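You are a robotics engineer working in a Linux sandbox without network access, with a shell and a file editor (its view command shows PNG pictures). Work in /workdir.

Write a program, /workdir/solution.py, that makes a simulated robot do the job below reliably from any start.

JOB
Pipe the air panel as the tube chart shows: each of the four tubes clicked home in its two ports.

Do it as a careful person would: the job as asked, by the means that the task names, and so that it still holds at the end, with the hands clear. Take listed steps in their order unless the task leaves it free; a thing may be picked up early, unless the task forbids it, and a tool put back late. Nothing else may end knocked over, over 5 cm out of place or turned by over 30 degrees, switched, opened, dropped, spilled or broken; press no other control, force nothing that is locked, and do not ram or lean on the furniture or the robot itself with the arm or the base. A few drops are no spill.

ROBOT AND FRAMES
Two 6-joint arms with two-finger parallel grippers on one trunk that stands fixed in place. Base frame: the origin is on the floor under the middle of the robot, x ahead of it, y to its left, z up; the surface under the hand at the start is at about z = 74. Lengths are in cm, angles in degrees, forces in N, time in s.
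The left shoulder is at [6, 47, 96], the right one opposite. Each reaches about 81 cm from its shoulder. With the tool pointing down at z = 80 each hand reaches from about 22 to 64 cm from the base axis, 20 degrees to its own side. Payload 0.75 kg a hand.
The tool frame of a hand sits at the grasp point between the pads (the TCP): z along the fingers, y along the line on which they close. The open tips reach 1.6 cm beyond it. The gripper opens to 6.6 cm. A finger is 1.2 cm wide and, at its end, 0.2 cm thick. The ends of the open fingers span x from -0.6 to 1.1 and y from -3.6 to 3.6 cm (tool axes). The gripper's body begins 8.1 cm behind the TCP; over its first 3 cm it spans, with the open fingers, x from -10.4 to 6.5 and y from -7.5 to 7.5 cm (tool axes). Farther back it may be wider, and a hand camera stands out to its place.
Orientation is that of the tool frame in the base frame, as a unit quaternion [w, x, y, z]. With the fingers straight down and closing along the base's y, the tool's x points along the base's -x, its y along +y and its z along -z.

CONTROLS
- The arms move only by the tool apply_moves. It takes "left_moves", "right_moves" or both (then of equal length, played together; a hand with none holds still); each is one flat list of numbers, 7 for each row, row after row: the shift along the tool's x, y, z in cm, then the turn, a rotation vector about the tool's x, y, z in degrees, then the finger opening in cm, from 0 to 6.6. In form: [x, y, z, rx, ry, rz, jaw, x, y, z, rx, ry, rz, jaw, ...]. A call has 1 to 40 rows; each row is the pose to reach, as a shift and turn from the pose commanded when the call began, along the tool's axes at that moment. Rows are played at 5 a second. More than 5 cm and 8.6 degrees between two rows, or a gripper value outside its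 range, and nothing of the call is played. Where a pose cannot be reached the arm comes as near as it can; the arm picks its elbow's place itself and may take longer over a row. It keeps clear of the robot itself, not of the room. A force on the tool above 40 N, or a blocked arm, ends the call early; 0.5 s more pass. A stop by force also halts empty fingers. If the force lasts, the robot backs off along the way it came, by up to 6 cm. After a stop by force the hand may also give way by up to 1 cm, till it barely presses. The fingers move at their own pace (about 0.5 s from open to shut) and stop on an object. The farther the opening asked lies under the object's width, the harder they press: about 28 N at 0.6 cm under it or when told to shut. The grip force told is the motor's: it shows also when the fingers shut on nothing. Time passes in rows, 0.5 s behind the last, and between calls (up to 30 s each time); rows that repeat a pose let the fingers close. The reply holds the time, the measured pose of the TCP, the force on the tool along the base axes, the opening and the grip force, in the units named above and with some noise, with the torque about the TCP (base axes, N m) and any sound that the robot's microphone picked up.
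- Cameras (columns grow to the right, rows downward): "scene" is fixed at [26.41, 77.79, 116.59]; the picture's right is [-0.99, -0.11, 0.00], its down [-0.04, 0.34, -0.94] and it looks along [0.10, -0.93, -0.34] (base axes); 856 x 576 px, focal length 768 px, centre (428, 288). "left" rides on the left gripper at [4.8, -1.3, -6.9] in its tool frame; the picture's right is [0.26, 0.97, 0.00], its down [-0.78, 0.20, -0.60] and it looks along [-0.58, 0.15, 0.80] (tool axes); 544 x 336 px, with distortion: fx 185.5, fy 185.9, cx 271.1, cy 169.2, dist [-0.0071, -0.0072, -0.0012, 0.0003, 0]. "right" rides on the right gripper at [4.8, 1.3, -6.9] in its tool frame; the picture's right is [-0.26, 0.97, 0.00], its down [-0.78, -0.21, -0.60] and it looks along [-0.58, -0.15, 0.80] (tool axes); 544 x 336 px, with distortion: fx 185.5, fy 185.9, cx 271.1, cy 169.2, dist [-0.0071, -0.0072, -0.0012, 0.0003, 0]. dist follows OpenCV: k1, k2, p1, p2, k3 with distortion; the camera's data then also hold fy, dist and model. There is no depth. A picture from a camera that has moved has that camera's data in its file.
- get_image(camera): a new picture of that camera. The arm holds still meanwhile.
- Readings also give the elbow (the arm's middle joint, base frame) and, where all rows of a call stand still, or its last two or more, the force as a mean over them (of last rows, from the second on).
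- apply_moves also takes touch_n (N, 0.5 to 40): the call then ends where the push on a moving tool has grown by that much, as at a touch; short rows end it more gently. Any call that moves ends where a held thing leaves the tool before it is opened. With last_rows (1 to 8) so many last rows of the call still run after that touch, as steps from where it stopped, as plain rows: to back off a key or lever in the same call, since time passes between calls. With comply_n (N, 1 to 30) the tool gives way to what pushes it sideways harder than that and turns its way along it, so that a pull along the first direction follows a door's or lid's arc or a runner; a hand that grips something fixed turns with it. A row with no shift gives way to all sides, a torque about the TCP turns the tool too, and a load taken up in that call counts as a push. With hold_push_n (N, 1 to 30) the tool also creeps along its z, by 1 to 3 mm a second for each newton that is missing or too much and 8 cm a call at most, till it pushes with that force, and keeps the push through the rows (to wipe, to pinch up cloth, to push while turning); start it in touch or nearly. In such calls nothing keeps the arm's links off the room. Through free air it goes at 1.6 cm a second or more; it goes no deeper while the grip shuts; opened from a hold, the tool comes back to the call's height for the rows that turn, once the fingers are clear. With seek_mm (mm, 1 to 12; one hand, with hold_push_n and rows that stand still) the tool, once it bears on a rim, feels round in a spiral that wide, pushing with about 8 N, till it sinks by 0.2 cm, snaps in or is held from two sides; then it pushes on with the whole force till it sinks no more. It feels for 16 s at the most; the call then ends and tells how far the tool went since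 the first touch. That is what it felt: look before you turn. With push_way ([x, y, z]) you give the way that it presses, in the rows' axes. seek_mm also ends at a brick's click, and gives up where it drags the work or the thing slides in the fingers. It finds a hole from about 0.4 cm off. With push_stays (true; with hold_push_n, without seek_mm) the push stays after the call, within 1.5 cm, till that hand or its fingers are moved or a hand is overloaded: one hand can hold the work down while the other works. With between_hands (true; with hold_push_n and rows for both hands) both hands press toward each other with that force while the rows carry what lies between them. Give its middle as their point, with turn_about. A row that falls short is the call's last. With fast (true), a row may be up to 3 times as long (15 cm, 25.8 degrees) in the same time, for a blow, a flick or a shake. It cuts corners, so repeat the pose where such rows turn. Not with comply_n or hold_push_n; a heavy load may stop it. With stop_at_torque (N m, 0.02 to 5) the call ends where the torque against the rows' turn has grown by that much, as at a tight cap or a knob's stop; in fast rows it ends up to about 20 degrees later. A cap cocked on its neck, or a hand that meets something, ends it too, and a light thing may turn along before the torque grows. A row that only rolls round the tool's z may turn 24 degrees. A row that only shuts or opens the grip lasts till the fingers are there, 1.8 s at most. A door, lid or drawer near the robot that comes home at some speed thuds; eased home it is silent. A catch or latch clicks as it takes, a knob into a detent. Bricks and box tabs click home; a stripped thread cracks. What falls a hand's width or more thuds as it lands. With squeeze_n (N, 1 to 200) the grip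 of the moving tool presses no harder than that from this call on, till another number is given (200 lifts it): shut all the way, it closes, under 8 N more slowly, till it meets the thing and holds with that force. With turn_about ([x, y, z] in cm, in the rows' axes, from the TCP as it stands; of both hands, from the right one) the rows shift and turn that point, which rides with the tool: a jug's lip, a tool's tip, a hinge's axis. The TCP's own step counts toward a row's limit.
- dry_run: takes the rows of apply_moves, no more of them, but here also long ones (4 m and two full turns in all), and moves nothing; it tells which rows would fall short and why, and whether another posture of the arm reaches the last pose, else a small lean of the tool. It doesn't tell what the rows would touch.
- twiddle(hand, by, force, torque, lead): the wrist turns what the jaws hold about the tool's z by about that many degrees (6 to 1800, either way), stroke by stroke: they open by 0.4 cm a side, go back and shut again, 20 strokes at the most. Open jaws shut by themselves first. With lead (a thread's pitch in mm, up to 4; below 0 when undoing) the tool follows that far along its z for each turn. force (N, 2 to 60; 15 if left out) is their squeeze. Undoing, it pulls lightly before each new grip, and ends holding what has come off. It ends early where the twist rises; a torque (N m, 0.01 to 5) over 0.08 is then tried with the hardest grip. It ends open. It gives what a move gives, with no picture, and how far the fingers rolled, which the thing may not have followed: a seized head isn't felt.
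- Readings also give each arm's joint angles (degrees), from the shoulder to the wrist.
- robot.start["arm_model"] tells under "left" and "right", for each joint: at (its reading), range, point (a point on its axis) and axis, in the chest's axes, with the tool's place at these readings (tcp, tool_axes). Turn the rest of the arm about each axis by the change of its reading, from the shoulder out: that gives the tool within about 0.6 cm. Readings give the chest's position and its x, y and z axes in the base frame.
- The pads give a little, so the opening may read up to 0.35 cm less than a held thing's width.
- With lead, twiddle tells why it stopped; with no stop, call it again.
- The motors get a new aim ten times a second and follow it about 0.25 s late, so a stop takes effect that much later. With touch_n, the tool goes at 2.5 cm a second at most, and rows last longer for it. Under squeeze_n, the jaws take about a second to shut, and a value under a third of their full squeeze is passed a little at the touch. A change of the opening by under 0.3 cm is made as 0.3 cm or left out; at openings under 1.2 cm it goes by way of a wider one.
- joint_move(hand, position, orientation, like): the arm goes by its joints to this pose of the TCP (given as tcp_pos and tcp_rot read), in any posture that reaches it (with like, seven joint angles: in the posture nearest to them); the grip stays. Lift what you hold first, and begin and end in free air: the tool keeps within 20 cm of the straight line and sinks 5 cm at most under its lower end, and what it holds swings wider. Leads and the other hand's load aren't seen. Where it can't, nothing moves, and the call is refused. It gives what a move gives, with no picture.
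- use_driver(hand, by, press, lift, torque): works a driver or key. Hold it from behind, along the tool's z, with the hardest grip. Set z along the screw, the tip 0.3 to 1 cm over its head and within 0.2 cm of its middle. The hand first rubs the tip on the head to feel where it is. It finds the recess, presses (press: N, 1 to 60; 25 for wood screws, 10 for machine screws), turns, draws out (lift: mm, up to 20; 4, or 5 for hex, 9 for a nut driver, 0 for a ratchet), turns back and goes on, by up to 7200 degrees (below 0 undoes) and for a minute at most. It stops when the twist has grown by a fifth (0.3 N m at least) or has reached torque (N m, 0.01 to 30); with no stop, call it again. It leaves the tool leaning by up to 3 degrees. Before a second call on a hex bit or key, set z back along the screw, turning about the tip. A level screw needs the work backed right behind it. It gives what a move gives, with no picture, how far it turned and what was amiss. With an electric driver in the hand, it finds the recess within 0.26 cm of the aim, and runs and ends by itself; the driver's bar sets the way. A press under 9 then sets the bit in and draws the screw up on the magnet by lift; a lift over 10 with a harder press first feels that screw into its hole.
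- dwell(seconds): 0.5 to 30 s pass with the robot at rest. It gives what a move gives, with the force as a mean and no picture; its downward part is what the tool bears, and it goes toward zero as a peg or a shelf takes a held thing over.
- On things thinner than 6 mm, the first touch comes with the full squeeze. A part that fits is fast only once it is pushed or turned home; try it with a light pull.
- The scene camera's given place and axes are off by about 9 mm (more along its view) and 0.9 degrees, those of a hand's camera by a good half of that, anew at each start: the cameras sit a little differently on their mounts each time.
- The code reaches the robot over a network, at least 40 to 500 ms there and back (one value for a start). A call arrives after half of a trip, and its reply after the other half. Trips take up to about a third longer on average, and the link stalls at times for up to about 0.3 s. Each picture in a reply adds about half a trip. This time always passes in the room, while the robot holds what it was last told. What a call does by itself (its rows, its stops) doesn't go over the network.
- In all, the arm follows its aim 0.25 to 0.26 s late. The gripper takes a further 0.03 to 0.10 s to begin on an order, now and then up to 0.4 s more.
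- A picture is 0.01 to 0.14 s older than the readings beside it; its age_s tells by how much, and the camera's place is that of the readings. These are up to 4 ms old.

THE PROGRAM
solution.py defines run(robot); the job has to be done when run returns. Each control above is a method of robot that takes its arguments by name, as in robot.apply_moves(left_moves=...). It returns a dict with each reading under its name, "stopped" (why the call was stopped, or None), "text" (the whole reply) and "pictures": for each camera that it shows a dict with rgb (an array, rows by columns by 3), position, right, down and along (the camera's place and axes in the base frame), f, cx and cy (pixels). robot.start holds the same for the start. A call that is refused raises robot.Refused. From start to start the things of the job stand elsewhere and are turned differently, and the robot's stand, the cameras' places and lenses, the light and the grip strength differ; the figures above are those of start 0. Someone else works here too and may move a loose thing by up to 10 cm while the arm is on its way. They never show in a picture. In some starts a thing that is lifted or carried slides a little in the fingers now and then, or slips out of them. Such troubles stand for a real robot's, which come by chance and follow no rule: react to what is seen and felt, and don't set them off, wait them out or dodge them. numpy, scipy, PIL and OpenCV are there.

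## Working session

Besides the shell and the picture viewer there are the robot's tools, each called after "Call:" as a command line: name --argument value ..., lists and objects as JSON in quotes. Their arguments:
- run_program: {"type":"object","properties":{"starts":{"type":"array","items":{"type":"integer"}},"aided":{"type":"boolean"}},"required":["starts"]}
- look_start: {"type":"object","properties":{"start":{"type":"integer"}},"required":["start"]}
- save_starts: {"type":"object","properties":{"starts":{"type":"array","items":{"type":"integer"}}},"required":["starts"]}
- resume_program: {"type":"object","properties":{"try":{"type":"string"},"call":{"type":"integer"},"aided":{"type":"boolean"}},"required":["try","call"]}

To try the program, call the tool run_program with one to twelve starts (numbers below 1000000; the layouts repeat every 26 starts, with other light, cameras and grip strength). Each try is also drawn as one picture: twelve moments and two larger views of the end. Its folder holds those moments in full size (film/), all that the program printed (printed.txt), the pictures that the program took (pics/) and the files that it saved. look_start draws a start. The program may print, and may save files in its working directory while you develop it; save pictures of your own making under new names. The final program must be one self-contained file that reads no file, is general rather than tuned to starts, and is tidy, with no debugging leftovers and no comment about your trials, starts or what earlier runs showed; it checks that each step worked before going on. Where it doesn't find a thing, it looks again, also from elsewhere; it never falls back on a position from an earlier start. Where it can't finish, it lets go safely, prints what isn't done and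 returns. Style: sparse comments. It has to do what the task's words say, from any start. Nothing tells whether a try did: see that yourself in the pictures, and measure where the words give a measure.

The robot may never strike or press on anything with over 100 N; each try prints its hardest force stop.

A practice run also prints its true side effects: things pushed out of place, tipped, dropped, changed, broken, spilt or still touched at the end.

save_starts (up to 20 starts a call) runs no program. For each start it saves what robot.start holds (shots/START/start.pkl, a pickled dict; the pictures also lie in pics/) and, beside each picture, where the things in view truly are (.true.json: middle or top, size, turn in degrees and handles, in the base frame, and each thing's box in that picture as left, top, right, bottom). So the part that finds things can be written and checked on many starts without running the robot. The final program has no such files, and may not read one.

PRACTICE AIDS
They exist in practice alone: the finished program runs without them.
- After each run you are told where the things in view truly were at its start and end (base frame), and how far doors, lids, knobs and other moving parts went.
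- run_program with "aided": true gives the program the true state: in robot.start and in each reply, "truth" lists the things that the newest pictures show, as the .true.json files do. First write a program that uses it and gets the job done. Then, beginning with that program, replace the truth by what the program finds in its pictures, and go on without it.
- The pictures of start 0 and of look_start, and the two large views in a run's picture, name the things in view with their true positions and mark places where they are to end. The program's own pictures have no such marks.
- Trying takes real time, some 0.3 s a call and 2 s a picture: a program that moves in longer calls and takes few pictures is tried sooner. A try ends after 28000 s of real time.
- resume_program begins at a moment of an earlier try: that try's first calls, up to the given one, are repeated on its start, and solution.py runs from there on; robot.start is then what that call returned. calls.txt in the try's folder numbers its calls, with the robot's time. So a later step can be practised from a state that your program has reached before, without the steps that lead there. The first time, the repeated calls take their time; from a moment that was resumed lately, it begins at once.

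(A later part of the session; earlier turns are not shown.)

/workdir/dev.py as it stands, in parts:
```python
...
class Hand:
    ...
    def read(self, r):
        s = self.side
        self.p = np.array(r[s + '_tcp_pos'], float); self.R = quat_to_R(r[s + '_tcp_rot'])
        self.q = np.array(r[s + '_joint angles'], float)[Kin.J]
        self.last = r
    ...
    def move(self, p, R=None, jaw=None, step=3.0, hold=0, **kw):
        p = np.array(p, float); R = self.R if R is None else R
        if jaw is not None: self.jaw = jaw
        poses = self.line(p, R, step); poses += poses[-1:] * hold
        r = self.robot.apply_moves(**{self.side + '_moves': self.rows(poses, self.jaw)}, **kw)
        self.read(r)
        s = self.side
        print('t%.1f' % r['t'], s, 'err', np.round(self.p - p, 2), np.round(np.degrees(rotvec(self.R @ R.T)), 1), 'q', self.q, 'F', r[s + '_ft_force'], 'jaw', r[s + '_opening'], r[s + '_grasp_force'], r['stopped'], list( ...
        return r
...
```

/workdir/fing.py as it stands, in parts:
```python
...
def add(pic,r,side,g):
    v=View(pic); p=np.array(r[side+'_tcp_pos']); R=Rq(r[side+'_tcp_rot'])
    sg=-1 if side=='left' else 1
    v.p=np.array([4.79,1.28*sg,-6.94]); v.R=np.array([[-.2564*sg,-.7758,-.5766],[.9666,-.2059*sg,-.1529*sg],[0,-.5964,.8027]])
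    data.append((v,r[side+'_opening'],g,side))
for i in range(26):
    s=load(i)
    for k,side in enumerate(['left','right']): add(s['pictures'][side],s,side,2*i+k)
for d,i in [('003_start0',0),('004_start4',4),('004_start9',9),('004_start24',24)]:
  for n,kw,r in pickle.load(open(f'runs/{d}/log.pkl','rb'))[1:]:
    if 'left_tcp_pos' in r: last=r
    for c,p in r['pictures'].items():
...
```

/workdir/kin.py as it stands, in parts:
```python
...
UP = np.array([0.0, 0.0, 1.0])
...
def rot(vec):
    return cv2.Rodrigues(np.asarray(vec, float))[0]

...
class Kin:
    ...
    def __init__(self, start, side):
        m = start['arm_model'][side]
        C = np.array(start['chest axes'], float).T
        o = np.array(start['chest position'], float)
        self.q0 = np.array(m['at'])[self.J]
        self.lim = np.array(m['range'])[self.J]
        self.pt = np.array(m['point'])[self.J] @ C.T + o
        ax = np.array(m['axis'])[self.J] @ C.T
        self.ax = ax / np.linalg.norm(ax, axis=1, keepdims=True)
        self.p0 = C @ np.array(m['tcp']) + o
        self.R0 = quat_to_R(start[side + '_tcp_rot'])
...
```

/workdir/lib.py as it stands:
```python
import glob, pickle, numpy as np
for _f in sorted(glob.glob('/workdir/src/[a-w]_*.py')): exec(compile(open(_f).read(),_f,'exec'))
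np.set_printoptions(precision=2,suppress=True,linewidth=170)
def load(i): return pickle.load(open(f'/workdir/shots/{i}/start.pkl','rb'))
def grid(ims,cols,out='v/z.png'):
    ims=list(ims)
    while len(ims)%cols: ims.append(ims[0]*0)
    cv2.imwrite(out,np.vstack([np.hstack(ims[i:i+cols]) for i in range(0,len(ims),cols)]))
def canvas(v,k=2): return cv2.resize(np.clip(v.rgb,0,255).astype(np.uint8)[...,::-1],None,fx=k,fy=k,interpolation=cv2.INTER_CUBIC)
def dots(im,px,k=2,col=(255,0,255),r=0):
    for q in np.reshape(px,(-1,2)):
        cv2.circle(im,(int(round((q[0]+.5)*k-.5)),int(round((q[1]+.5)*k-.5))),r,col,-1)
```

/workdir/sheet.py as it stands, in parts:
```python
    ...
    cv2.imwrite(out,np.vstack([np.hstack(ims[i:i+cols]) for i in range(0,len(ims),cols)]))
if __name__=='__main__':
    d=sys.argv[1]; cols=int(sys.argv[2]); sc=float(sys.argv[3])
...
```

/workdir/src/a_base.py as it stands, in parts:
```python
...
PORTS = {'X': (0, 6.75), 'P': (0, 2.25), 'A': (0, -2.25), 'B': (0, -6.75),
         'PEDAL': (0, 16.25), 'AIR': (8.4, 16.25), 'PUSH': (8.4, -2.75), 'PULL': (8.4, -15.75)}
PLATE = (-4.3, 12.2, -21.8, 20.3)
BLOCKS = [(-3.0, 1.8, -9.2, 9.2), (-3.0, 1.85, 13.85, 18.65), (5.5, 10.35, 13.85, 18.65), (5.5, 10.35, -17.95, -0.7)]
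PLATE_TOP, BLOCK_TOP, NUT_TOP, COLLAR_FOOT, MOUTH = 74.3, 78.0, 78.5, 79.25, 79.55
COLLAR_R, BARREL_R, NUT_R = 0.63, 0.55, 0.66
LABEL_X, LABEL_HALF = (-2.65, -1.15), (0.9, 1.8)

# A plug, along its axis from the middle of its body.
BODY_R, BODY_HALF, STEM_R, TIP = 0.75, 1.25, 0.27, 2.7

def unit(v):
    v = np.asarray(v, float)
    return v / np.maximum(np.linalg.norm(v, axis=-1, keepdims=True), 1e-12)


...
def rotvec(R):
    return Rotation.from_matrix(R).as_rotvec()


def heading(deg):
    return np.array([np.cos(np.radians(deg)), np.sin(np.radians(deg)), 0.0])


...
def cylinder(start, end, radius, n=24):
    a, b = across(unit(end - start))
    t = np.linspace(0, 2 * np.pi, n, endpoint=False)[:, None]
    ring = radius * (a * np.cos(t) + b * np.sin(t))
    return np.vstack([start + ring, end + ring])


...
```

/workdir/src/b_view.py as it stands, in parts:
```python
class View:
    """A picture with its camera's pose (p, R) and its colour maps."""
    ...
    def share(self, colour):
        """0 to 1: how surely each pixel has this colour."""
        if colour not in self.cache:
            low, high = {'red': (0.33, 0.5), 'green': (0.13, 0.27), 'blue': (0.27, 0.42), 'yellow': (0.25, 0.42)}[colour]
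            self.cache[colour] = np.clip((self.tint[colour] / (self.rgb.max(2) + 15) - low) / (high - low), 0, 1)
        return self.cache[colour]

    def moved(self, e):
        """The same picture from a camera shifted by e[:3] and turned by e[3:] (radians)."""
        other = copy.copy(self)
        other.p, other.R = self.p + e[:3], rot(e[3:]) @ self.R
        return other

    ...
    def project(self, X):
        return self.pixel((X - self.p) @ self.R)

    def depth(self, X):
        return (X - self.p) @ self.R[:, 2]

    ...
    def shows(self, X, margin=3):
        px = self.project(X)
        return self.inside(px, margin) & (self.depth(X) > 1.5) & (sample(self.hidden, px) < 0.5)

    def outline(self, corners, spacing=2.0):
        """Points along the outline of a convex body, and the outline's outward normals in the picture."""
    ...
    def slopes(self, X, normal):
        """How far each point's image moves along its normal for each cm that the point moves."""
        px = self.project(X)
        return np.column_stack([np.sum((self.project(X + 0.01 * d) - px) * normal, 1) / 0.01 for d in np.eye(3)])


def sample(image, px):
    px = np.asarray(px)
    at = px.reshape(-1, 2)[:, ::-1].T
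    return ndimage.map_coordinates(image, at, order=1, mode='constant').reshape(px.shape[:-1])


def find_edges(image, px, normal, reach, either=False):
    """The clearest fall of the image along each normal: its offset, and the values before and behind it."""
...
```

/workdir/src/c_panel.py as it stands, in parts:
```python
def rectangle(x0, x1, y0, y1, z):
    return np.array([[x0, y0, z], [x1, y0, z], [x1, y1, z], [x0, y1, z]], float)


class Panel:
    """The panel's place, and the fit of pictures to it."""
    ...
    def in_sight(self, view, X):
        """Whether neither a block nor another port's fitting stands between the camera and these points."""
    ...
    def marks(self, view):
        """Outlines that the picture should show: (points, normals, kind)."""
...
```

View /workdir/v/z.png

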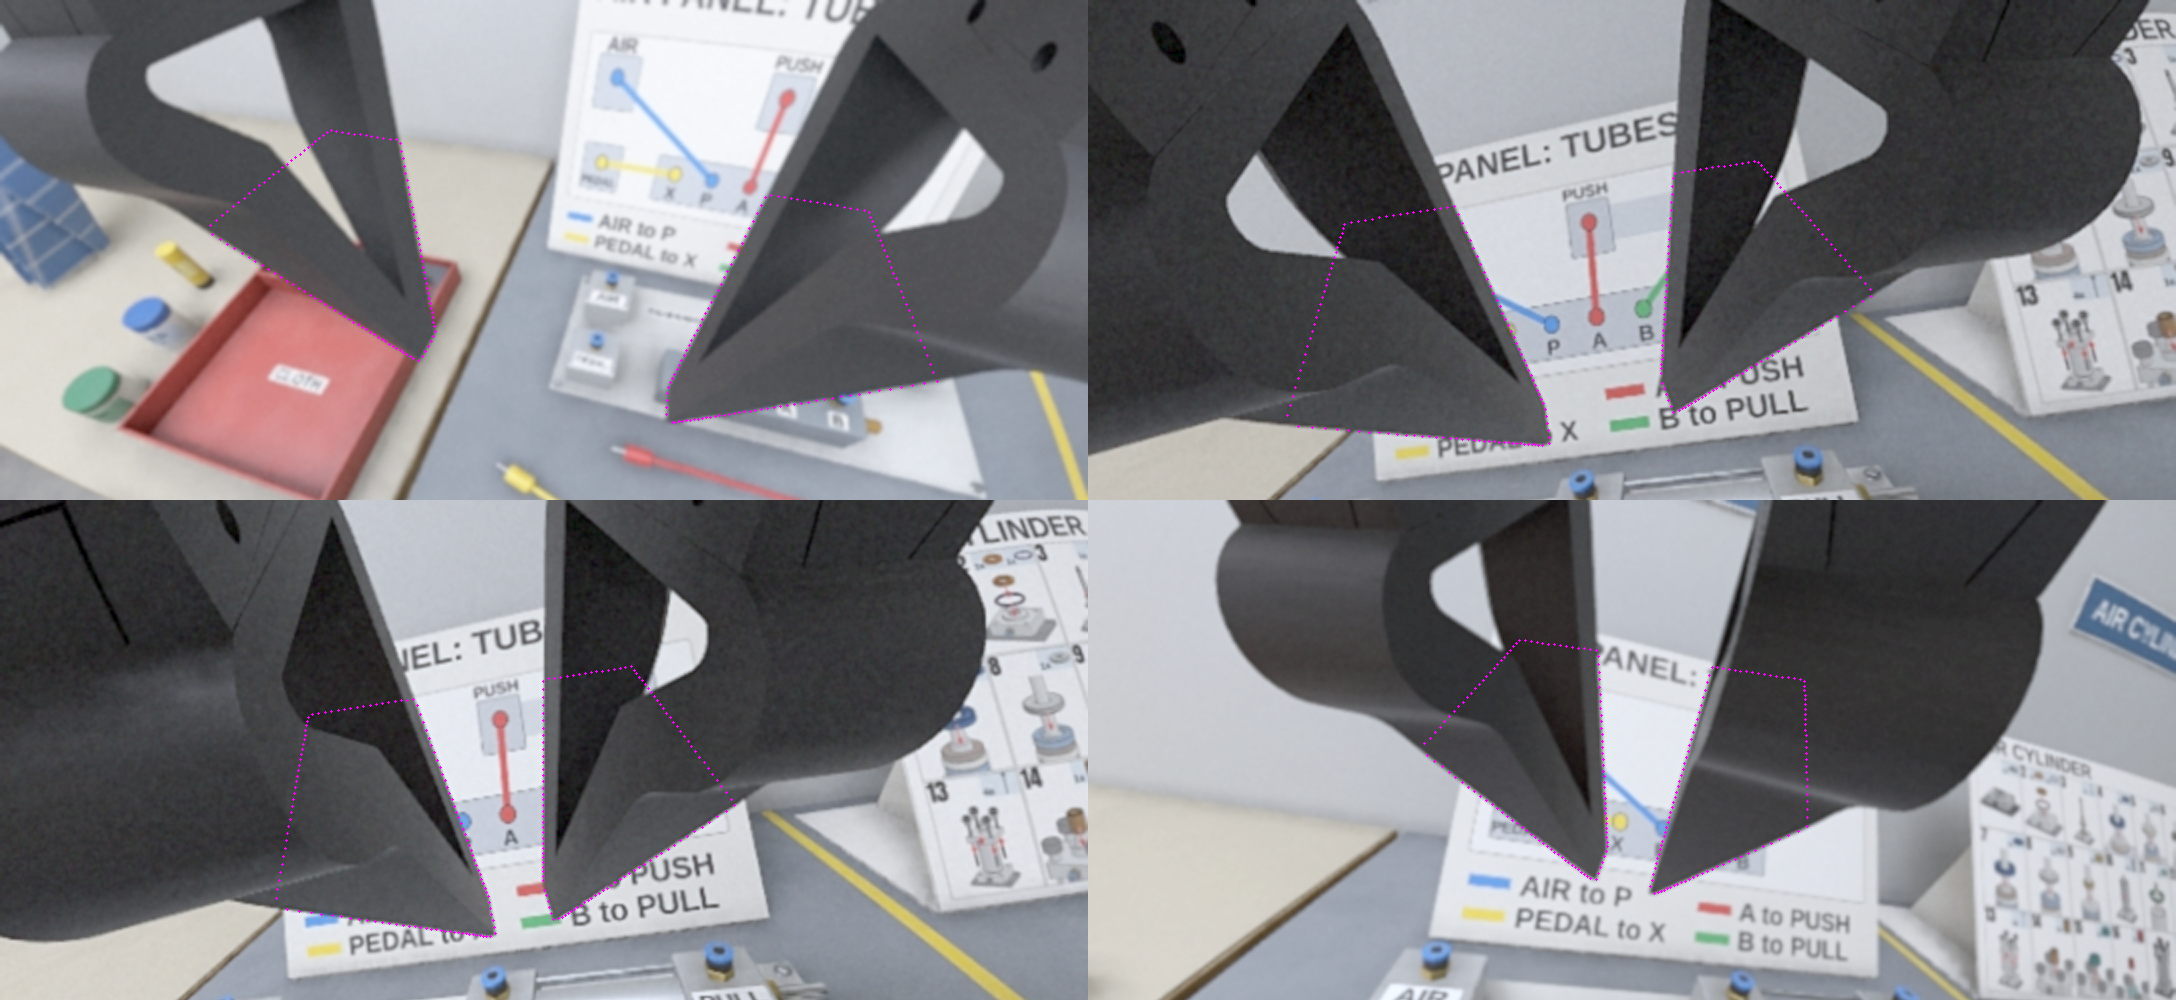

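```bash
cd /workdir; cat > src/d_plug.py <<'E'
class Plug:
    """The middle of a plug's body and the way its stem points."""

    def __init__(self, colour, c, a):
        self.colour, self.c, self.a = colour, np.array(c, float), unit(a)
        self.cover, self.cov = 0.0, np.eye(6)

    def at(self, along):
        return self.c + along * self.a

    def body(self):
        return np.vstack([cylinder(self.at(-BODY_HALF + 0.1), self.at(BODY_HALF), BODY_R),
                          cylinder(self.at(-BODY_HALF), self.at(0), BODY_R - 0.1)[:24]])

    def edge_rows(self, view, reach):
        X, n = view.outline(self.body())
        px = view.project(X)
        offset, before, behind = find_edges(view.tint[self.colour], px, n, reach)
        at = px + offset[:, None] * n
        seen = view.shows(X) & (sample(view.hidden, at + 1.5 * n) < 0.5)
        ok = seen & (sample(view.share(self.colour), at - 2 * n) > 0.4) & (behind < 0.55 * before)
        ok &= np.max([sample(view.share(c), at + 2 * n) for c in CHART if c != self.colour], 0) < 0.5
        g = view.slopes(X, n)
        return np.hstack([g, np.cross(X - self.c, g)])[ok], offset[ok], len(X), int(seen.sum())

    def fitted(self, views, prior, reaches=(6, 4, 3, 2, 2, 2)):
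        """This plug moved onto its outline in the pictures; prior is the information that holds it where it is."""
        now, e = copy.copy(self), np.zeros(6)
        prior = prior + 1e-3 * np.eye(6)
        prior[3:, 3:] += 1e3 * np.outer(self.a, self.a)
        for reach in reaches:
            parts = [now.edge_rows(view, reach) for view in views if view.depth(now.c) > 3]
            if sum(len(p[1]) for p in parts) < 8:
                now.cover = 0.0
                return now
            A, d = np.vstack([p[0] for p in parts]), np.concatenate([p[1] for p in parts])
            step = np.zeros(6)
            for _ in range(5):
                w = 1.5 / (1 + ((d - A @ step) / (0.35 * reach)) ** 2) ** 2
                info = A.T @ (A * w[:, None]) + prior
                step = np.linalg.solve(info, A.T @ (w * d) - prior @ e)
            e = e + step
            now.c, now.a = self.c + e[:3], rot(e[3:]) @ self.a
        now.cov = np.linalg.inv(info)
        now.cover = np.sum(np.abs(d - A @ step) < 0.8) / max(sum(0.3 * p[2] + 0.7 * p[3] for p in parts if p[3]), 1)
        return now


def firmness(shift, turn):
    """An information matrix from spreads in cm and degrees."""
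    return np.diag(np.r_[np.broadcast_to(shift, 3), np.radians(np.broadcast_to(turn, 3))] ** -2.0)


E
cat > src/e_arm.py <<'E'
def finger(opening, side):
    """Corners of a finger's outer part, in the tool frame."""
    y = opening / 2
    return np.array([[x, side * (y + d), 1.64] for x in (-0.16, 0.82) for d in (0, 0.18)]
                    + [[x, side * (y + d), -3.0] for x in (-1.81, 1.76) for d in (0.45, 2.18)])


def finger_root(opening, side):
    y = opening / 2
    return np.array([[x, side * (y + d), z] for x, z, ds in ((-1.8, -3, (0.45, 2.2)), (1.8, -3, (0.45, 2.2)), (-3.1, -6.5, (0.6, 3.3)),
                                                             (2.5, -4.4, (0.55, 2.9)), (2.9, -5.4, (0.6, 3.2)), (2.4, -6.5, (0.6, 3.3))) for d in ds])


class Arm:
    """One arm: its kinematics, its moves, and where its tool truly is (p, R)."""
    JOINTS = [0, 1, 3, 4, 5, 6]

    def __init__(self, robot, side):
        self.robot, self.side = robot, side
        start = robot.start
        model = start['arm_model'][side]
        self.sign = 1 if side == 'right' else -1
        points = np.array(model['point']) @ np.array(start['chest axes']) + start['chest position']
        self.shoulder = points[1]
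        self.upper = np.linalg.norm(points[3] - points[1])
        self.fore = np.linalg.norm(points[5] - points[3])
        self.hand = np.linalg.norm(np.subtract(model['tcp'], model['point'][5]))
        arm = points[3] - points[1]
        self.kink = np.degrees(np.arctan2(arm @ heading(self.sign * model['at'][0]), arm[2])) - model['at'][1]
        self.limits = np.array(model['range'])[self.JOINTS]
        self.error = np.zeros(9)
        self.spread = np.diag(np.r_[np.radians([0.6, 0.8, 1.2, 2.5, 2.5, 3.0]), 0.6, 0.6, 0.6] ** 2)
        self.q = np.array(start[side + '_joint angles'])[self.JOINTS]
        self.read(start)
        self.aim, self.jaw = (self.read_p, self.read_R), self.opening
        view = View(start['pictures'][side])
        self.told_mount = self.mount = (self.read_R.T @ (view.p - self.read_p), self.read_R.T @ view.R)

    def forward(self, q):
        """Tool place, tool axes, and the joints' points and axes."""
        s = self.sign
        a = np.radians(q * [s, 1, 1, s, 1, s])
        Y = np.eye(3)[1]
        R1 = rot(UP * a[0])
        elbow = self.shoulder + R1 @ rot(Y * (a[1] + np.radians(self.kink))) @ UP * self.upper
        R3 = R1 @ rot(Y * (a[1] + a[2]))
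        wrist = elbow + R3[:, 2] * self.fore
        R4 = R3 @ rot(UP * a[3])
        R = R4 @ rot(Y * a[4]) @ rot(UP * a[5])
        points = np.array([self.shoulder, self.shoulder, elbow, wrist, wrist, wrist])
        axes = np.array([s * UP, R1[:, 1], R1[:, 1], s * R3[:, 2], R4[:, 1], s * R[:, 2]])
        return wrist + self.hand * R[:, 2], R, points, axes

    def inverse(self, p, R):
        """Joint angles with the wrist bent as at the start, or None out of reach."""
        d = p - self.hand * R[:, 2] - self.shoulder
        span, u, f = np.linalg.norm(d), self.upper, self.fore
        if not 15 < span < u + f:
            return None
        turn = np.arctan2(d[1], d[0])
        slope = np.arctan2(np.hypot(d[0], d[1]), d[2])
        upper = slope - np.arccos((u * u + span * span - f * f) / (2 * u * span))
        fore = slope + np.arccos((f * f + span * span - u * u) / (2 * f * span))
        W = (rot(UP * turn) @ rot([0, fore, 0])).T @ R
        wrist = [np.arctan2(W[1, 2], W[0, 2]), np.arccos(np.clip(W[2, 2], -1, 1)), np.arctan2(W[2, 1], -W[2, 0])]
        q2 = np.degrees(upper) - self.kink
        s = self.sign
        return np.array([s * np.degrees(turn), q2, np.degrees(fore) - q2, *np.degrees(wrist) * [s, 1, s]])

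    def slack(self, q):
        """Degrees to the nearest joint limit or to a straight wrist."""
        if q is None:
            return -90.0
        return min(np.min(q - self.limits[:, 0]), np.min(self.limits[:, 1] - q), q[4] - 10)

    def lever(self, q, point):
        """Shift and turn of a point on the tool for each part of the arm's error."""
        _, _, points, axes = self.forward(q)
        return np.block([[np.cross(axes, point - points).T, np.eye(3)], [axes.T, np.zeros((3, 3))]])

    def read(self, reply):
        q = np.array(reply[self.side + '_joint angles'])[self.JOINTS]
        travel = np.abs(q - self.q)
        travel = np.minimum(travel + 0.3 * travel.max(), 50)
        self.spread += np.diag(np.r_[np.radians([0.04, 0.05, 0.06, 0.2, 0.2, 0.2]) ** 2 * (travel + 0.3), [2e-4 * travel.max()] * 3])
        self.q = q
        self.read_p = np.array(reply[self.side + '_tcp_pos'], float)
        self.read_R = Rotation.from_quat(np.roll(reply[self.side + '_tcp_rot'], -1)).as_matrix()
        self.opening = reply[self.side + '_opening']
        self.force = np.array(reply[self.side + '_ft_force'])
        self.settle()

    def settle(self):
        e = self.lever(self.q, self.read_p) @ self.error
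        self.p, self.R = self.read_p + e[:3], rot(e[3:]) @ self.read_R

    def as_read(self, p, R):
        """The reading at which the tool truly has this pose."""
        q = self.inverse(p, R)
        e = self.lever(self.q if q is None else q, p) @ self.error
        return p - e[:3], rot(-e[3:]) @ R

    def reach(self, p, R):
        return self.inverse(*self.as_read(p, R))

    def play(self, poses, **options):
        """Commands these poses, given as readings, row by row."""
        for first in range(0, len(poses), 40):
            p0, R0 = self.aim
            chunk = poses[first:first + 40]
            rows = [np.r_[R0.T @ (p - p0), np.degrees(rotvec(R0.T @ R)), self.jaw] for p, R in chunk]
            reply = self.robot.apply_moves(**{self.side + '_moves': [float(v) for v in np.concatenate(rows)]}, **options)
            self.read(reply)
            cut = reply['stopped'] or 'out of reach' in reply['text'] or 'hold_push_n' in options
            self.aim = (self.read_p, self.read_R) if cut else chunk[-1]
            if reply['stopped']:
                break
        return reply

    def line(self, start, end, step):
        turn = rotvec(end[1] @ start[1].T)
        n = int(max(1, np.ceil(np.linalg.norm(end[0] - start[0]) / step), np.ceil(np.degrees(np.linalg.norm(turn)) / 6)))
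        return [(start[0] + (end[0] - start[0]) * t, rot(turn * t) @ start[1]) for t in np.arange(1, n + 1) / n]

    def nudge(self, shift, turn=(0, 0, 0), step=1.5, rest=1, **options):
        """Shifts and turns the command, so that what the tool lags behind it stays as it is."""
        poses = self.line(self.aim, (self.aim[0] + shift, rot(turn) @ self.aim[1]), step)
        return self.play(poses + poses[-1:] * rest, **options)

    def shift_to(self, p, R, **options):
        return self.nudge(p - self.p, rotvec(R @ self.R.T), **options)

    def grip(self, jaw, rows=1, **options):
        self.jaw = jaw
        return self.play([self.aim] * rows, **options)

    def picture(self):
        """A view from the hand's camera, placed by the best knowledge of the arm."""
        view = View(self.robot.get_image(camera=self.side)['pictures'][self.side])
        self.read_R = view.R @ self.told_mount[1].T
        self.read_p = view.p - self.read_R @ self.told_mount[0]
        self.settle()
        return self.place(view)

    def place(self, view):
        view.p, view.R = self.p + self.R @ self.mount[0], self.R @ self.mount[1]
        view.hidden = self.finger_mask(view, (-1, 1))
        return view

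    def finger_mask(self, view, sides):
        local, mask = self.in_tool(view), np.zeros(view.light.shape, np.uint8)
        for side in sides:
            for corners in (finger(self.opening, side), finger_root(self.opening, side)):
                cv2.fillConvexPoly(mask, cv2.convexHull(np.round(local.project(corners) * 4).astype(np.int32)), 1, shift=2)
        return mask.astype(np.float32)

    def in_tool(self, view):
        local = copy.copy(view)
        local.p, local.R = self.mount
        return local

    def calibrate(self, shots):
        """Finds the camera's true place on the hand from the fingers' outlines; shots are (view, opening)."""
        e, prior = np.zeros(6), firmness(0.4, 0.35)
        for reach in (22, 14, 8, 4, 3, 3):
            rows, offsets = [], []
            for view, opening in shots:
                local = copy.copy(view)
                local.p, local.R = self.told_mount
                local = local.moved(e)
                for side in (-1, 1):
                    X, n = local.outline(finger(opening, side), 3.0)
                    offset, before, behind = find_edges(255 - view.light, local.project(X), n, reach)
                    ok = (X[:, 2] > -2.4) & (before > 160) & (255 - behind > 1.4 * (255 - before) + 10)
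                    g = local.slopes(X, n)
                    rows.append(np.hstack([-g, np.cross(g, X - local.p)])[ok])
                    offsets.append(offset[ok])
            A, d, step = np.vstack(rows), np.concatenate(offsets), np.zeros(6)
            for _ in range(5):
                w = 0.5 / (1 + ((d - A @ step) / (0.3 * reach)) ** 2) ** 2
                step = np.linalg.solve(A.T @ (A * w[:, None]) + prior, A.T @ (w * d) - prior @ e)
            e = e + step
        self.mount = (self.told_mount[0] + e[:3], rot(e[3:]) @ self.told_mount[1])
        return int(np.sum(np.abs(d - A @ step) < 0.7))

    def register(self, view, panel, rng):
        """Corrects the arm's error by the panel in the picture. Tells how many edge points agreed."""
        H = self.lever(self.q, view.p)
        cov = H @ self.spread @ H.T + np.linalg.inv(firmness(0.03, 0.1))
        e, info, good = panel.register(view, 1.5 * cov, rng)
        if good >= 30:
            weight = np.linalg.inv(1.5 * cov)
            gain = 1.5 * self.spread @ H.T @ weight
            left = np.linalg.inv(info + weight)
            self.error = self.error + gain @ e
            self.spread = self.spread + gain @ (left / 1.5 - cov) @ gain.T
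            self.settle()
            self.place(view)
        return good


E
cat > t3.py <<'E'
from lib import *
import sys
class Fake: pass
def replay(d):
    log=pickle.load(open(f'runs/{d}/log.pkl','rb')); rb=Fake(); rb.start=log[0][2]
    return log,rb
if __name__=='__main__':
  rng=np.random.default_rng(0); out=[]
  for d,O in [('003_start0',[47.3,-0.2]),('004_start4',[47.3,-2.2]),('004_start9',[47.3,-7.2]),('004_start24',[47.3,4.8])]:
    log,rb=replay(d); pan=Panel(O,0); arms={s:Arm(rb,s) for s in ('left','right')}
    for s,a in arms.items():
        shots=[(View(rb.start['pictures'][s]),a.opening)]
        print(s,a.calibrate(shots),a.mount[0]-a.told_mount[0],end=' ')
        for n,kw,r in log[1:]:
            if 'left_tcp_pos' in r: last=r
            if s in r['pictures'] and last[s+'_opening']>2 and len(shots)<4: shots.append((View(r['pictures'][s]),last[s+'_opening']))
        print(a.calibrate(shots),a.mount[0]-a.told_mount[0])
    fk=[]
    for n,kw,r in log[1:]:
        if 'left_tcp_pos' in r:
            for s,a in arms.items():
                if s+'_moves' in kw:
                    a.read(r); f=a.forward(a.q); fk.append(np.r_[f[0]-a.read_p,np.degrees(rotvec(f[1]@a.read_R.T))])
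        for s,p in r['pictures'].items():
            if s=='scene': continue
            a=arms[s]; rb.get_image=lambda camera: r
            v=a.picture(); p0,R0=a.p,a.R; good=a.register(v,pan,rng)
            if d=='004_start4': print(s,good,'innov',a.p-p0,np.degrees(rotvec(a.R@R0.T)),'x',np.degrees(a.error[:6]),a.error[6:])
            out.append((d,s,v,good,r['truth'],a.p,a.R,a.opening,a.mount,O))
    print('fk',np.abs(fk).max(0))
  pickle.dump([(d,s,{k:x for k,x in v.__dict__.items()},*rest) for d,s,v,*rest in out if rest[0]>60][::1],open('/tmp/t3.pkl','wb'))
E
time python3 t3.py
```

```text
left 121 [ 0.27 -0.16 -0.01] 509 [ 0.26 -0.17  0.  ]
right 134 [ 0.35 -0.24 -0.08] 521 [ 0.35 -0.26 -0.08]
fk [0.07 0.07 0.1  0.21 0.21 0.14]
left 125 [0.61 0.48 0.  ] 523 [ 0.6   0.49 -0.  ]
right 127 [ 0.59 -0.27 -0.32] 513 [ 0.59 -0.29 -0.3 ]
left 173 innov [-0.25 -2.8   0.  ] [ 3.16 -3.98 -5.25] x [ 1.27  0.77 -0.74 -4.28 -0.83 -2.53] [-0.4  -1.84 -0.24]
left 162 innov [-0.01 -0.01 -0.01] [ 0.03 -0.01 -0.01] x [ 1.28  0.78 -0.74 -4.31 -0.82 -2.51] [-0.41 -1.85 -0.24]
left 167 innov [-0.01 -0.   -0.  ] [-0.    0.    0.01] x [ 1.28  0.78 -0.74 -4.31 -0.81 -2.5 ] [-0.41 -1.86 -0.24]
left 158 innov [-0.01  0.   -0.  ] [0.02 0.01 0.  ] x [ 1.29  0.78 -0.74 -4.31 -0.78 -2.5 ] [-0.41 -1.86 -0.24]
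left 167 innov [-0.01 -0.   -0.01] [ 0. -0.  0.] x [ 1.29  0.78 -0.74 -4.32 -0.79 -2.48] [-0.42 -1.86 -0.25]
left 115 innov [ 0.45  0.16 -0.15] [-0.02 -1.08 -0.51] x [ 1.22  1.09 -0.79 -5.36 -1.7  -2.64] [-0.46 -1.75 -0.09]
left 75 innov [ 0.07 -0.2   0.02] [-0.03  0.05 -0.01] x [ 1.31  1.15 -1.3  -5.3  -1.25 -2.59] [-0.39 -1.79 -0.25]
left 25 innov [0. 0. 0.] [0. 0. 0.] x [ 1.31  1.15 -1.3  -5.3  -1.25 -2.59] [-0.39 -1.79 -0.25]
left 39 innov [-0.1   0.29  0.04] [0.71 0.45 1.12] x [ 1.3   1.15 -1.29 -5.25 -0.39 -1.54] [-0.31 -1.75 -0.22]
left 81 innov [-0.09 -0.14  0.17] [-0.18  1.21 -1.12] x [ 1.26  1.08 -1.31 -4.61 -0.2  -3.05] [-0.21 -1.85 -0.12]
left 58 innov [ 0.06 -0.1  -0.09] [0.02 0.18 0.89] x [ 1.18  1.23 -1.41 -4.41 -0.13 -2.35] [-0.15 -1.96 -0.12]
left 32 innov [-0.04  0.1   0.06] [ 0.39 -0.   -0.03] x [ 1.19  1.24 -1.38 -4.61  0.18 -2.28] [-0.18 -1.99 -0.1 ]
left 76 innov [-0.11 -0.01  0.19] [-0.24  0.17  0.35] x [ 1.11  1.1  -1.19 -4.19  0.05 -2.32] [-0.22 -2.01  0.07]
right 180 innov [-0.34 -1.49  0.1 ] [-1.02 -1.55  1.3 ] x [-0.23 -0.54  0.94 -1.97 -0.87 -0.43] [-0.6  -1.07 -0.09]
right 178 innov [-0.   -0.03 -0.  ] [-0.   -0.06 -0.01] x [-0.24 -0.55  0.96 -2.06 -0.89 -0.36] [-0.62 -1.09 -0.11]
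right 181 innov [ 0.01 -0.    0.  ] [ 0.02 -0.03  0.01] x [-0.24 -0.55  0.96 -2.1  -0.93 -0.34] [-0.63 -1.09 -0.11]
right 185 innov [ 0.01  0.   -0.  ] [ 0.02 -0.04  0.02] x [-0.24 -0.54  0.96 -2.15 -0.98 -0.31] [-0.63 -1.1  -0.11]
right 183 innov [ 0.    0.   -0.01] [0.01 0.01 0.  ] x [-0.25 -0.54  0.97 -2.13 -0.99 -0.32] [-0.62 -1.1  -0.12]
right 0 innov [0. 0. 0.] [0. 0. 0.] x [-0.25 -0.54  0.97 -2.13 -0.99 -0.32] [-0.62 -1.1  -0.12]
right 72 innov [ 0.3   0.13 -0.19] [ 0.3  -0.45  0.23] x [-0.22 -0.39  0.61 -2.27 -1.32 -0.42] [-0.58 -1.18 -0.33]
right 26 innov [0. 0. 0.] [0. 0. 0.] x [-0.22 -0.39  0.61 -2.27 -1.32 -0.42] [-0.58 -1.18 -0.33]
right 38 innov [ 0.1  -0.11 -0.05] [-0.3   0.37  0.38] x [-0.47 -0.4   0.59 -2.03 -0.87 -1.2 ] [-0.53 -1.11 -0.4 ]
right 0 innov [0. 0. 0.] [0. 0. 0.] x [-0.47 -0.4   0.59 -2.03 -0.87 -1.2 ] [-0.53 -1.11 -0.4 ]
right 53 innov [ 0.16 -0.02  0.06] [-0.05 -0.17 -0.53] x [-0.45 -0.35  0.41 -2.34 -0.8  -0.39] [-0.49 -1.18 -0.37]
right 57 innov [-0.54 -0.03  0.23] [-0.31  1.08  0.16] x [-0.17 -0.41  0.27 -1.61  0.19 -0.76] [-0.5  -1.28 -0.33]
right 79 innov [0.13 0.11 0.02] [ 0.1  -0.05 -0.15] x [-0.2  -0.34  0.06 -1.6   0.22 -0.65] [-0.45 -1.24 -0.34]
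fk [0.06 0.05 0.07 0.21 0.16 0.16]
left 111 [-0.49 -0.05  0.99] 516 [-0.5  -0.05  1.  ]
right 133 [0.21 0.13 0.44] 543 [0.2  0.13 0.46]
fk [0.08 0.05 0.05 0.17 0.13 0.14]
left 124 [ 0.44 -0.11  0.12] 523 [ 0.44 -0.12  0.13]
right 136 [-0.63 -0.66  0.17] 512 [-0.64 -0.65  0.17]
fk [0.08 0.07 0.1  0.2  0.14 0.19]
real	0m26.817s
user	0m24.697s
sys	0m2.202s
```

```bash
cd /workdir; sed -i 's/\[47.3,-2.2\]/[47.3,-0.2]/; s/\[47.3,-7.2\]/[47.3,-5.2]/' t3.py; python3 t3.py >/dev/null; cat > cal.py <<'E'
from lib import *
from scipy.optimize import least_squares
from scipy.sparse import lil_matrix
D=pickle.load(open('/tmp/t3.pkl','rb')); V=[]; lastp=None
for d,s,vd,good,truth,p,R,op,mount,O in D:
    if lastp is not None and np.linalg.norm(p-lastp)<0.5: continue
    lastp=p
    v=View.__new__(View); v.__dict__=vd; v.p=v.p-np.r_[O,0]; v.truth=truth; v.O=np.r_[O,0]; V.append(v)
M_,P,E=pickle.load(open('ba2.pkl','rb')); rng=np.random.default_rng(0); pan=Panel([0,0],0)
for i in [1,3,6,12,13,14,18,20,21,22]:
    v=View(load(i)['pictures']['scene']); v.p=v.p-np.r_[P[i,:2],0]; e,_,g=pan.register(v,np.diag([.7,.7,.7,.015,.015,.015])**2,rng); v=v.moved(e); v.truth=[]; V.append(v)
names=list(PORTS)
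par=dict(cr=COLLAR_R,cf=COLLAR_FOOT,mo=MOUTH,bt=BLOCK_TOP,l0=-2.65,l1=-1.15,h0=.9,h1=1.8,p0=-4.3,p1=12.2,p2=-21.8,p3=20.3,fx=8.4,py=16.25,sy=-2.75,ly=-15.75,br=BODY_R,bh=BODY_HALF,ch=.1)
def xy(q,n): return {'PEDAL':(0,q['py']),'AIR':(q['fx'],q['py']),'PUSH':(q['fx'],q['sy']),'PULL':(q['fx'],q['ly'])}.get(n,PORTS[n])
def shape(q,tag,pl):
    k,n=tag
    if k=='blue': x,y=xy(q,n); return cylinder(np.array([x,y,q['cf']]),np.array([x,y,q['mo']]),q['cr'],36)
    if k=='bright': x,y=xy(q,n); h=q['h1'] if len(n)>1 else q['h0']; return rectangle(x+q['l0'],x+q['l1'],y-h,y+h,q['bt'])
    if k=='plug':
        c=np.r_[pl[n][:2],74.73]; a=heading(pl[n][2]); return np.vstack([cylinder(c-a*(q['bh']-q['ch']),c+a*q['bh'],q['br'],36),cylinder(c-a*q['bh'],c,q['br']-q['ch'],36)[:36]])
obs=[];pl=[];pid={}
for i,v in enumerate(V):
    for n in names:
        for k in ('blue','bright'):
            C=shape(par,(k,n),pl)
            if v.depth(C).min()<3: continue
            X,nn=v.outline(C); px=v.project(X); off,bef,beh=find_edges(v.tint['blue'] if k=='blue' else v.light,px,nn,2); ok=pan.in_sight(v,X)&(sample(v.hidden,px+3*nn)<.5)
            ok&=(beh<.6*bef)&(bef>30) if k=='blue' else (bef>110)&(beh<.85*bef)&(beh>55)
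            if ok.sum()>3: obs.append((i,(k,n),(px+off[:,None]*nn)[ok],nn[ok]))
    for j,(X,nn,k) in enumerate([m for m in pan.marks(v) if m[2]=='plate']):
        px=v.project(X); off,bef,beh=find_edges(v.light,px,nn,2); ok=(bef>110)&(beh<.85*bef)&(beh>55)
        side=int(np.argmin([abs(X[0,0]+4.3),abs(X[0,0]-12.2),abs(X[0,1]+21.8),abs(X[0,1]-20.3)]))
        if ok.sum()>3: obs.append((i,('plate',(side,X[ok])),(px+off[:,None]*nn)[ok],nn[ok]))
    ps=[t for t in v.truth if 'plug' in t['name']]
    for t in ps:
        col=t['name'].split()[0]; c=np.array(t['centre'])-v.O
        if t['tilt']!=90 or c[2]>74.75 or not v.shows(c[None],25)[0] or np.linalg.norm(c-v.p)>17: continue
        ends=[np.array(u['corners'])-v.O for u in v.truth if u['name']==col+' air tube']
        if not ends: continue
        end=ends[0][np.argmin(np.linalg.norm(ends[0]-c,axis=1))]; a=unit((c-end)*[1,1,0])
        f=Plug(col,c-.6*a,a).fitted([v],firmness([.5,.5,.15],[3,3,10]),(10,6,4,3,2,2))
        if f.cover<.7: continue
        key=tuple(t['centre'])
        if key not in pid: pid[key]=len(pl); pl.append([*f.c[:2],np.degrees(np.arctan2(f.a[1],f.a[0]))])
        print(i,col,'%.2f'%f.cover,'dist %.1f'%np.linalg.norm(c-v.p),'c-truth along %.2f side %.2f z %.2f'%((f.c-c)@a,(f.c-c)@np.cross(UP,a),f.c[2]),'tilt %.1f'%np.degrees(f.a[2]))
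        X,nn=v.outline(f.body()); px=v.project(X); off,bef,beh=find_edges(v.tint[col],px,nn,2); ok=(beh<.4*bef)&(bef>30)&(sample(v.hidden,px+2*nn)<.5)
        obs.append((i,('plug',pid[key]),(px+off[:,None]*nn)[ok],nn[ok]))
K=list(par); nk=len(K); nv=len(V)
def res(x):
    q=dict(zip(K,x)); W=[v.moved(e) for v,e in zip(V,x[nk:nk+6*nv].reshape(-1,6))]; PL=x[nk+6*nv:].reshape(-1,3); r=[]
    for i,tag,px,nn in obs:
        if tag[0]=='plate':
            side,X=tag[1]; X=X.copy(); X[:,side//2]=q['p%d'%side]; r.append(((px-W[i].project(X))*nn).sum(1))
        else:
            H=W[i].project(shape(q,tag,PL)); H=H[cv2.convexHull(H.astype(np.float32),returnPoints=False)[:,0]]; m=unit((np.roll(H,-1,0)-H)[:,::-1]*[1,-1]); m*=np.sign(((H-H.mean(0))*m).sum(1))[:,None]
            r.append((px@m.T-(H*m).sum(1)).max(1))
    return np.concatenate(r+[(x[nk:nk+6*nv].reshape(-1,6)/[1,1,1,.03,.03,.03]).ravel()*.3])
x0=np.r_[list(par.values()),np.zeros(6*nv),np.ravel(pl)]; S=lil_matrix((len(res(x0)),len(x0)),dtype=int); r=0
for i,tag,px,nn in obs:
    S[r:r+len(px),:nk]=1; S[r:r+len(px),nk+6*i:nk+6*i+6]=1
    if tag[0]=='plug': S[r:r+len(px),nk+6*nv+3*tag[1]:nk+6*nv+3*tag[1]+3]=1
    r+=len(px)
for j in range(6*nv): S[r+j,nk+j]=1
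from scipy.optimize._numdiff import approx_derivative, group_columns
x=x0; G=group_columns(S.tocsc())
for it in range(8):
    f=res(x); J=approx_derivative(res,x,method='2-point',abs_step=1e-4,sparsity=(S,G)).toarray(); w=1/(1+(f/.5)**2)
    x=x-np.linalg.solve(J.T@(J*w[:,None])+1e-3*np.eye(len(x)),J.T@(w*f))
    print(np.median(np.abs(f)),end=' ')
print({k:round(float(v),3) for k,v in zip(K,x)})
E
time python3 cal.py
```

```text
11 red 0.90 dist 14.0 c-truth along -0.60 side -0.15 z 74.74 tilt -0.4
12 red 0.88 dist 10.9 c-truth along -0.37 side -0.23 z 74.67 tilt 0.1
12 green 0.82 dist 15.3 c-truth along -0.20 side -0.56 z 74.68 tilt -0.3
13 red 0.90 dist 10.0 c-truth along -0.39 side -0.26 z 74.64 tilt 0.6
13 green 0.84 dist 14.6 c-truth along -0.23 side -0.58 z 74.67 tilt 1.0
19 red 0.83 dist 12.8 c-truth along -0.20 side -0.33 z 74.56 tilt 0.4
20 red 0.88 dist 9.5 c-truth along -0.48 side -0.37 z 74.51 tilt 0.3
21 green 0.85 dist 14.0 c-truth along -0.50 side -0.12 z 74.75 tilt -0.6
22 blue 0.92 dist 11.0 c-truth along -0.61 side -0.12 z 74.75 tilt -1.6
24 red 0.89 dist 10.6 c-truth along -0.90 side 0.14 z 74.59 tilt -2.3
25 blue 0.89 dist 11.0 c-truth along -0.76 side 0.04 z 74.87 tilt -0.7
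27 red 0.85 dist 9.4 c-truth along -0.72 side 0.30 z 74.82 tilt -0.7
29 red 0.77 dist 12.9 c-truth along -0.54 side 0.05 z 74.82 tilt -0.4
30 red 0.89 dist 9.9 c-truth along -0.55 side -0.01 z 74.91 tilt 0.7
31 yellow 0.88 dist 9.9 c-truth along -0.83 side 0.07 z 74.80 tilt 2.2
31 red 0.91 dist 14.1 c-truth along -0.76 side -0.04 z 74.82 tilt -0.2
33 red 0.93 dist 12.5 c-truth along -0.56 side -0.42 z 74.49 tilt 1.5
34 red 0.90 dist 10.5 c-truth along -0.65 side -0.18 z 74.68 tilt -0.3
35 blue 0.91 dist 13.7 c-truth along -0.74 side -0.19 z 74.72 tilt 1.0
35 yellow 0.89 dist 11.1 c-truth along -0.72 side -0.32 z 74.57 tilt -0.9
36 red 0.82 dist 15.7 c-truth along -0.67 side -0.20 z 74.65 tilt -1.6
36 green 0.90 dist 10.5 c-truth along -0.60 side -0.13 z 74.73 tilt -0.1
37 blue 0.93 dist 10.9 c-truth along -0.83 side -0.25 z 74.62 tilt -0.1
37 red 0.86 dist 16.8 c-truth along -0.80 side -0.20 z 74.66 tilt 0.4
39 red 0.88 dist 10.0 c-truth along -0.79 side 0.10 z 74.73 tilt -0.3
40 blue 0.91 dist 10.3 c-truth along -0.64 side -0.01 z 74.89 tilt 0.9
0.32964080572128296 0.19477420767586132 0.17233318886547977 0.16759713755760686 0.16656255689064162 0.1664732035029033 0.1659501719771299 0.16609887733608275 {'cr': 0.707, 'cf': 79.355, 'mo': 79.621, 'bt': 78.014, 'l0': -2.715, 'l1': -1.167, 'h0': 0.838, 'h1': 1.931, 'p0': -4.338, 'p1': 12.214, 'p2': -21.754, 'p3': 20.277, 'fx': 8.416, 'py': 16.268, 'sy': -2.765, 'ly': -15.771, 'br': 0.764, 'bh': 1.3, 'ch': 0.204}
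real	0m25.394s
user	0m26.026s
sys	0m0.602s
```

```bash
cd /workdir; python3 - <<'E'
s=open('src/a_base.py').read()
s=s.replace("'PEDAL': (0, 16.25), 'AIR': (8.4, 16.25), 'PUSH': (8.4, -2.75), 'PULL': (8.4, -15.75)","'PEDAL': (0, 16.26), 'AIR': (8.41, 16.26), 'PUSH': (8.41, -2.76), 'PULL': (8.41, -15.76)")
s=s.replace("(-4.3, 12.2, -21.8, 20.3)","(-4.33, 12.21, -21.76, 20.27)").replace("78.0, 78.5, 79.25, 79.55","78.01, 78.5, 79.35, 79.62").replace("0.63, 0.55, 0.66","0.705, 0.6, 0.7").replace("(-2.65, -1.15), (0.9, 1.8)","(-2.71, -1.17), (0.84, 1.93)").replace("0.75, 1.25, 0.27, 2.7","0.76, 1.3, 0.28, 2.7")
open('src/a_base.py','w').write(s)
s=open('src/d_plug.py').read()
s=s.replace("-BODY_HALF + 0.1","-BODY_HALF + 0.2").replace("BODY_R - 0.1","BODY_R - 0.2")
open('src/d_plug.py','w').write(s)
E
cat > t4.py <<'E'
from t3 import *
rng=np.random.default_rng(0); ims=[]
def box(xz,y): return np.array([[x,s*y,z] for x,z in xz for s in (-1,1)])
parts=[box([(-9.3,-8.1),(-10.4,-10.2),(-6.9,-12.2),(-5.7,-10.0)],2.1),box([(-2.6,-8.1),(1.2,-8.1),(2.4,-9.8),(-3.3,-9.8)],5.5),box([(5.3,-6.3),(6.5,-7.8),(5.2,-8.7),(4.1,-7.3)],.8),box([(-3.3,-10),(2,-10),(2,-22),(-2.3,-22)],2.6)]
for i,O in [(0,[47.3,-.2]),(7,[47.3,-.2]),(11,[47.3,-.2])]:
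    rb=Fake(); rb.start=load(i); pan=Panel(O,0); a=Arm(rb,'left'); v=View(rb.start['pictures']['left']); a.calibrate([(v,a.opening)]); a.register(a.place(v),pan,rng)
    s=View(rb.start['pictures']['scene']); s=s.moved(pan.register(s,np.diag([.7,.7,.7,.015,.015,.015])**2,rng)[0])
    im=((canvas(s,2)/255.)**.55*255).astype(np.uint8)
    for k,P in enumerate(parts+[finger(6.6,1),finger_root(6.6,1),finger(6.6,-1)]):
        P=P+[0,-1.5*(k==2),0]
        dots(im,s.project(s.outline(a.p+P@a.R.T)[0]),r=1,col=[(255,0,255),(0,255,0),(0,0,255),(255,255,0)][k%4])
    x={0:280,7:190,11:250}[i]*2; ims.append(im[:560,x:x+560])
grid(ims,3)
E
python3 t4.py
```

```text
(no output)
```

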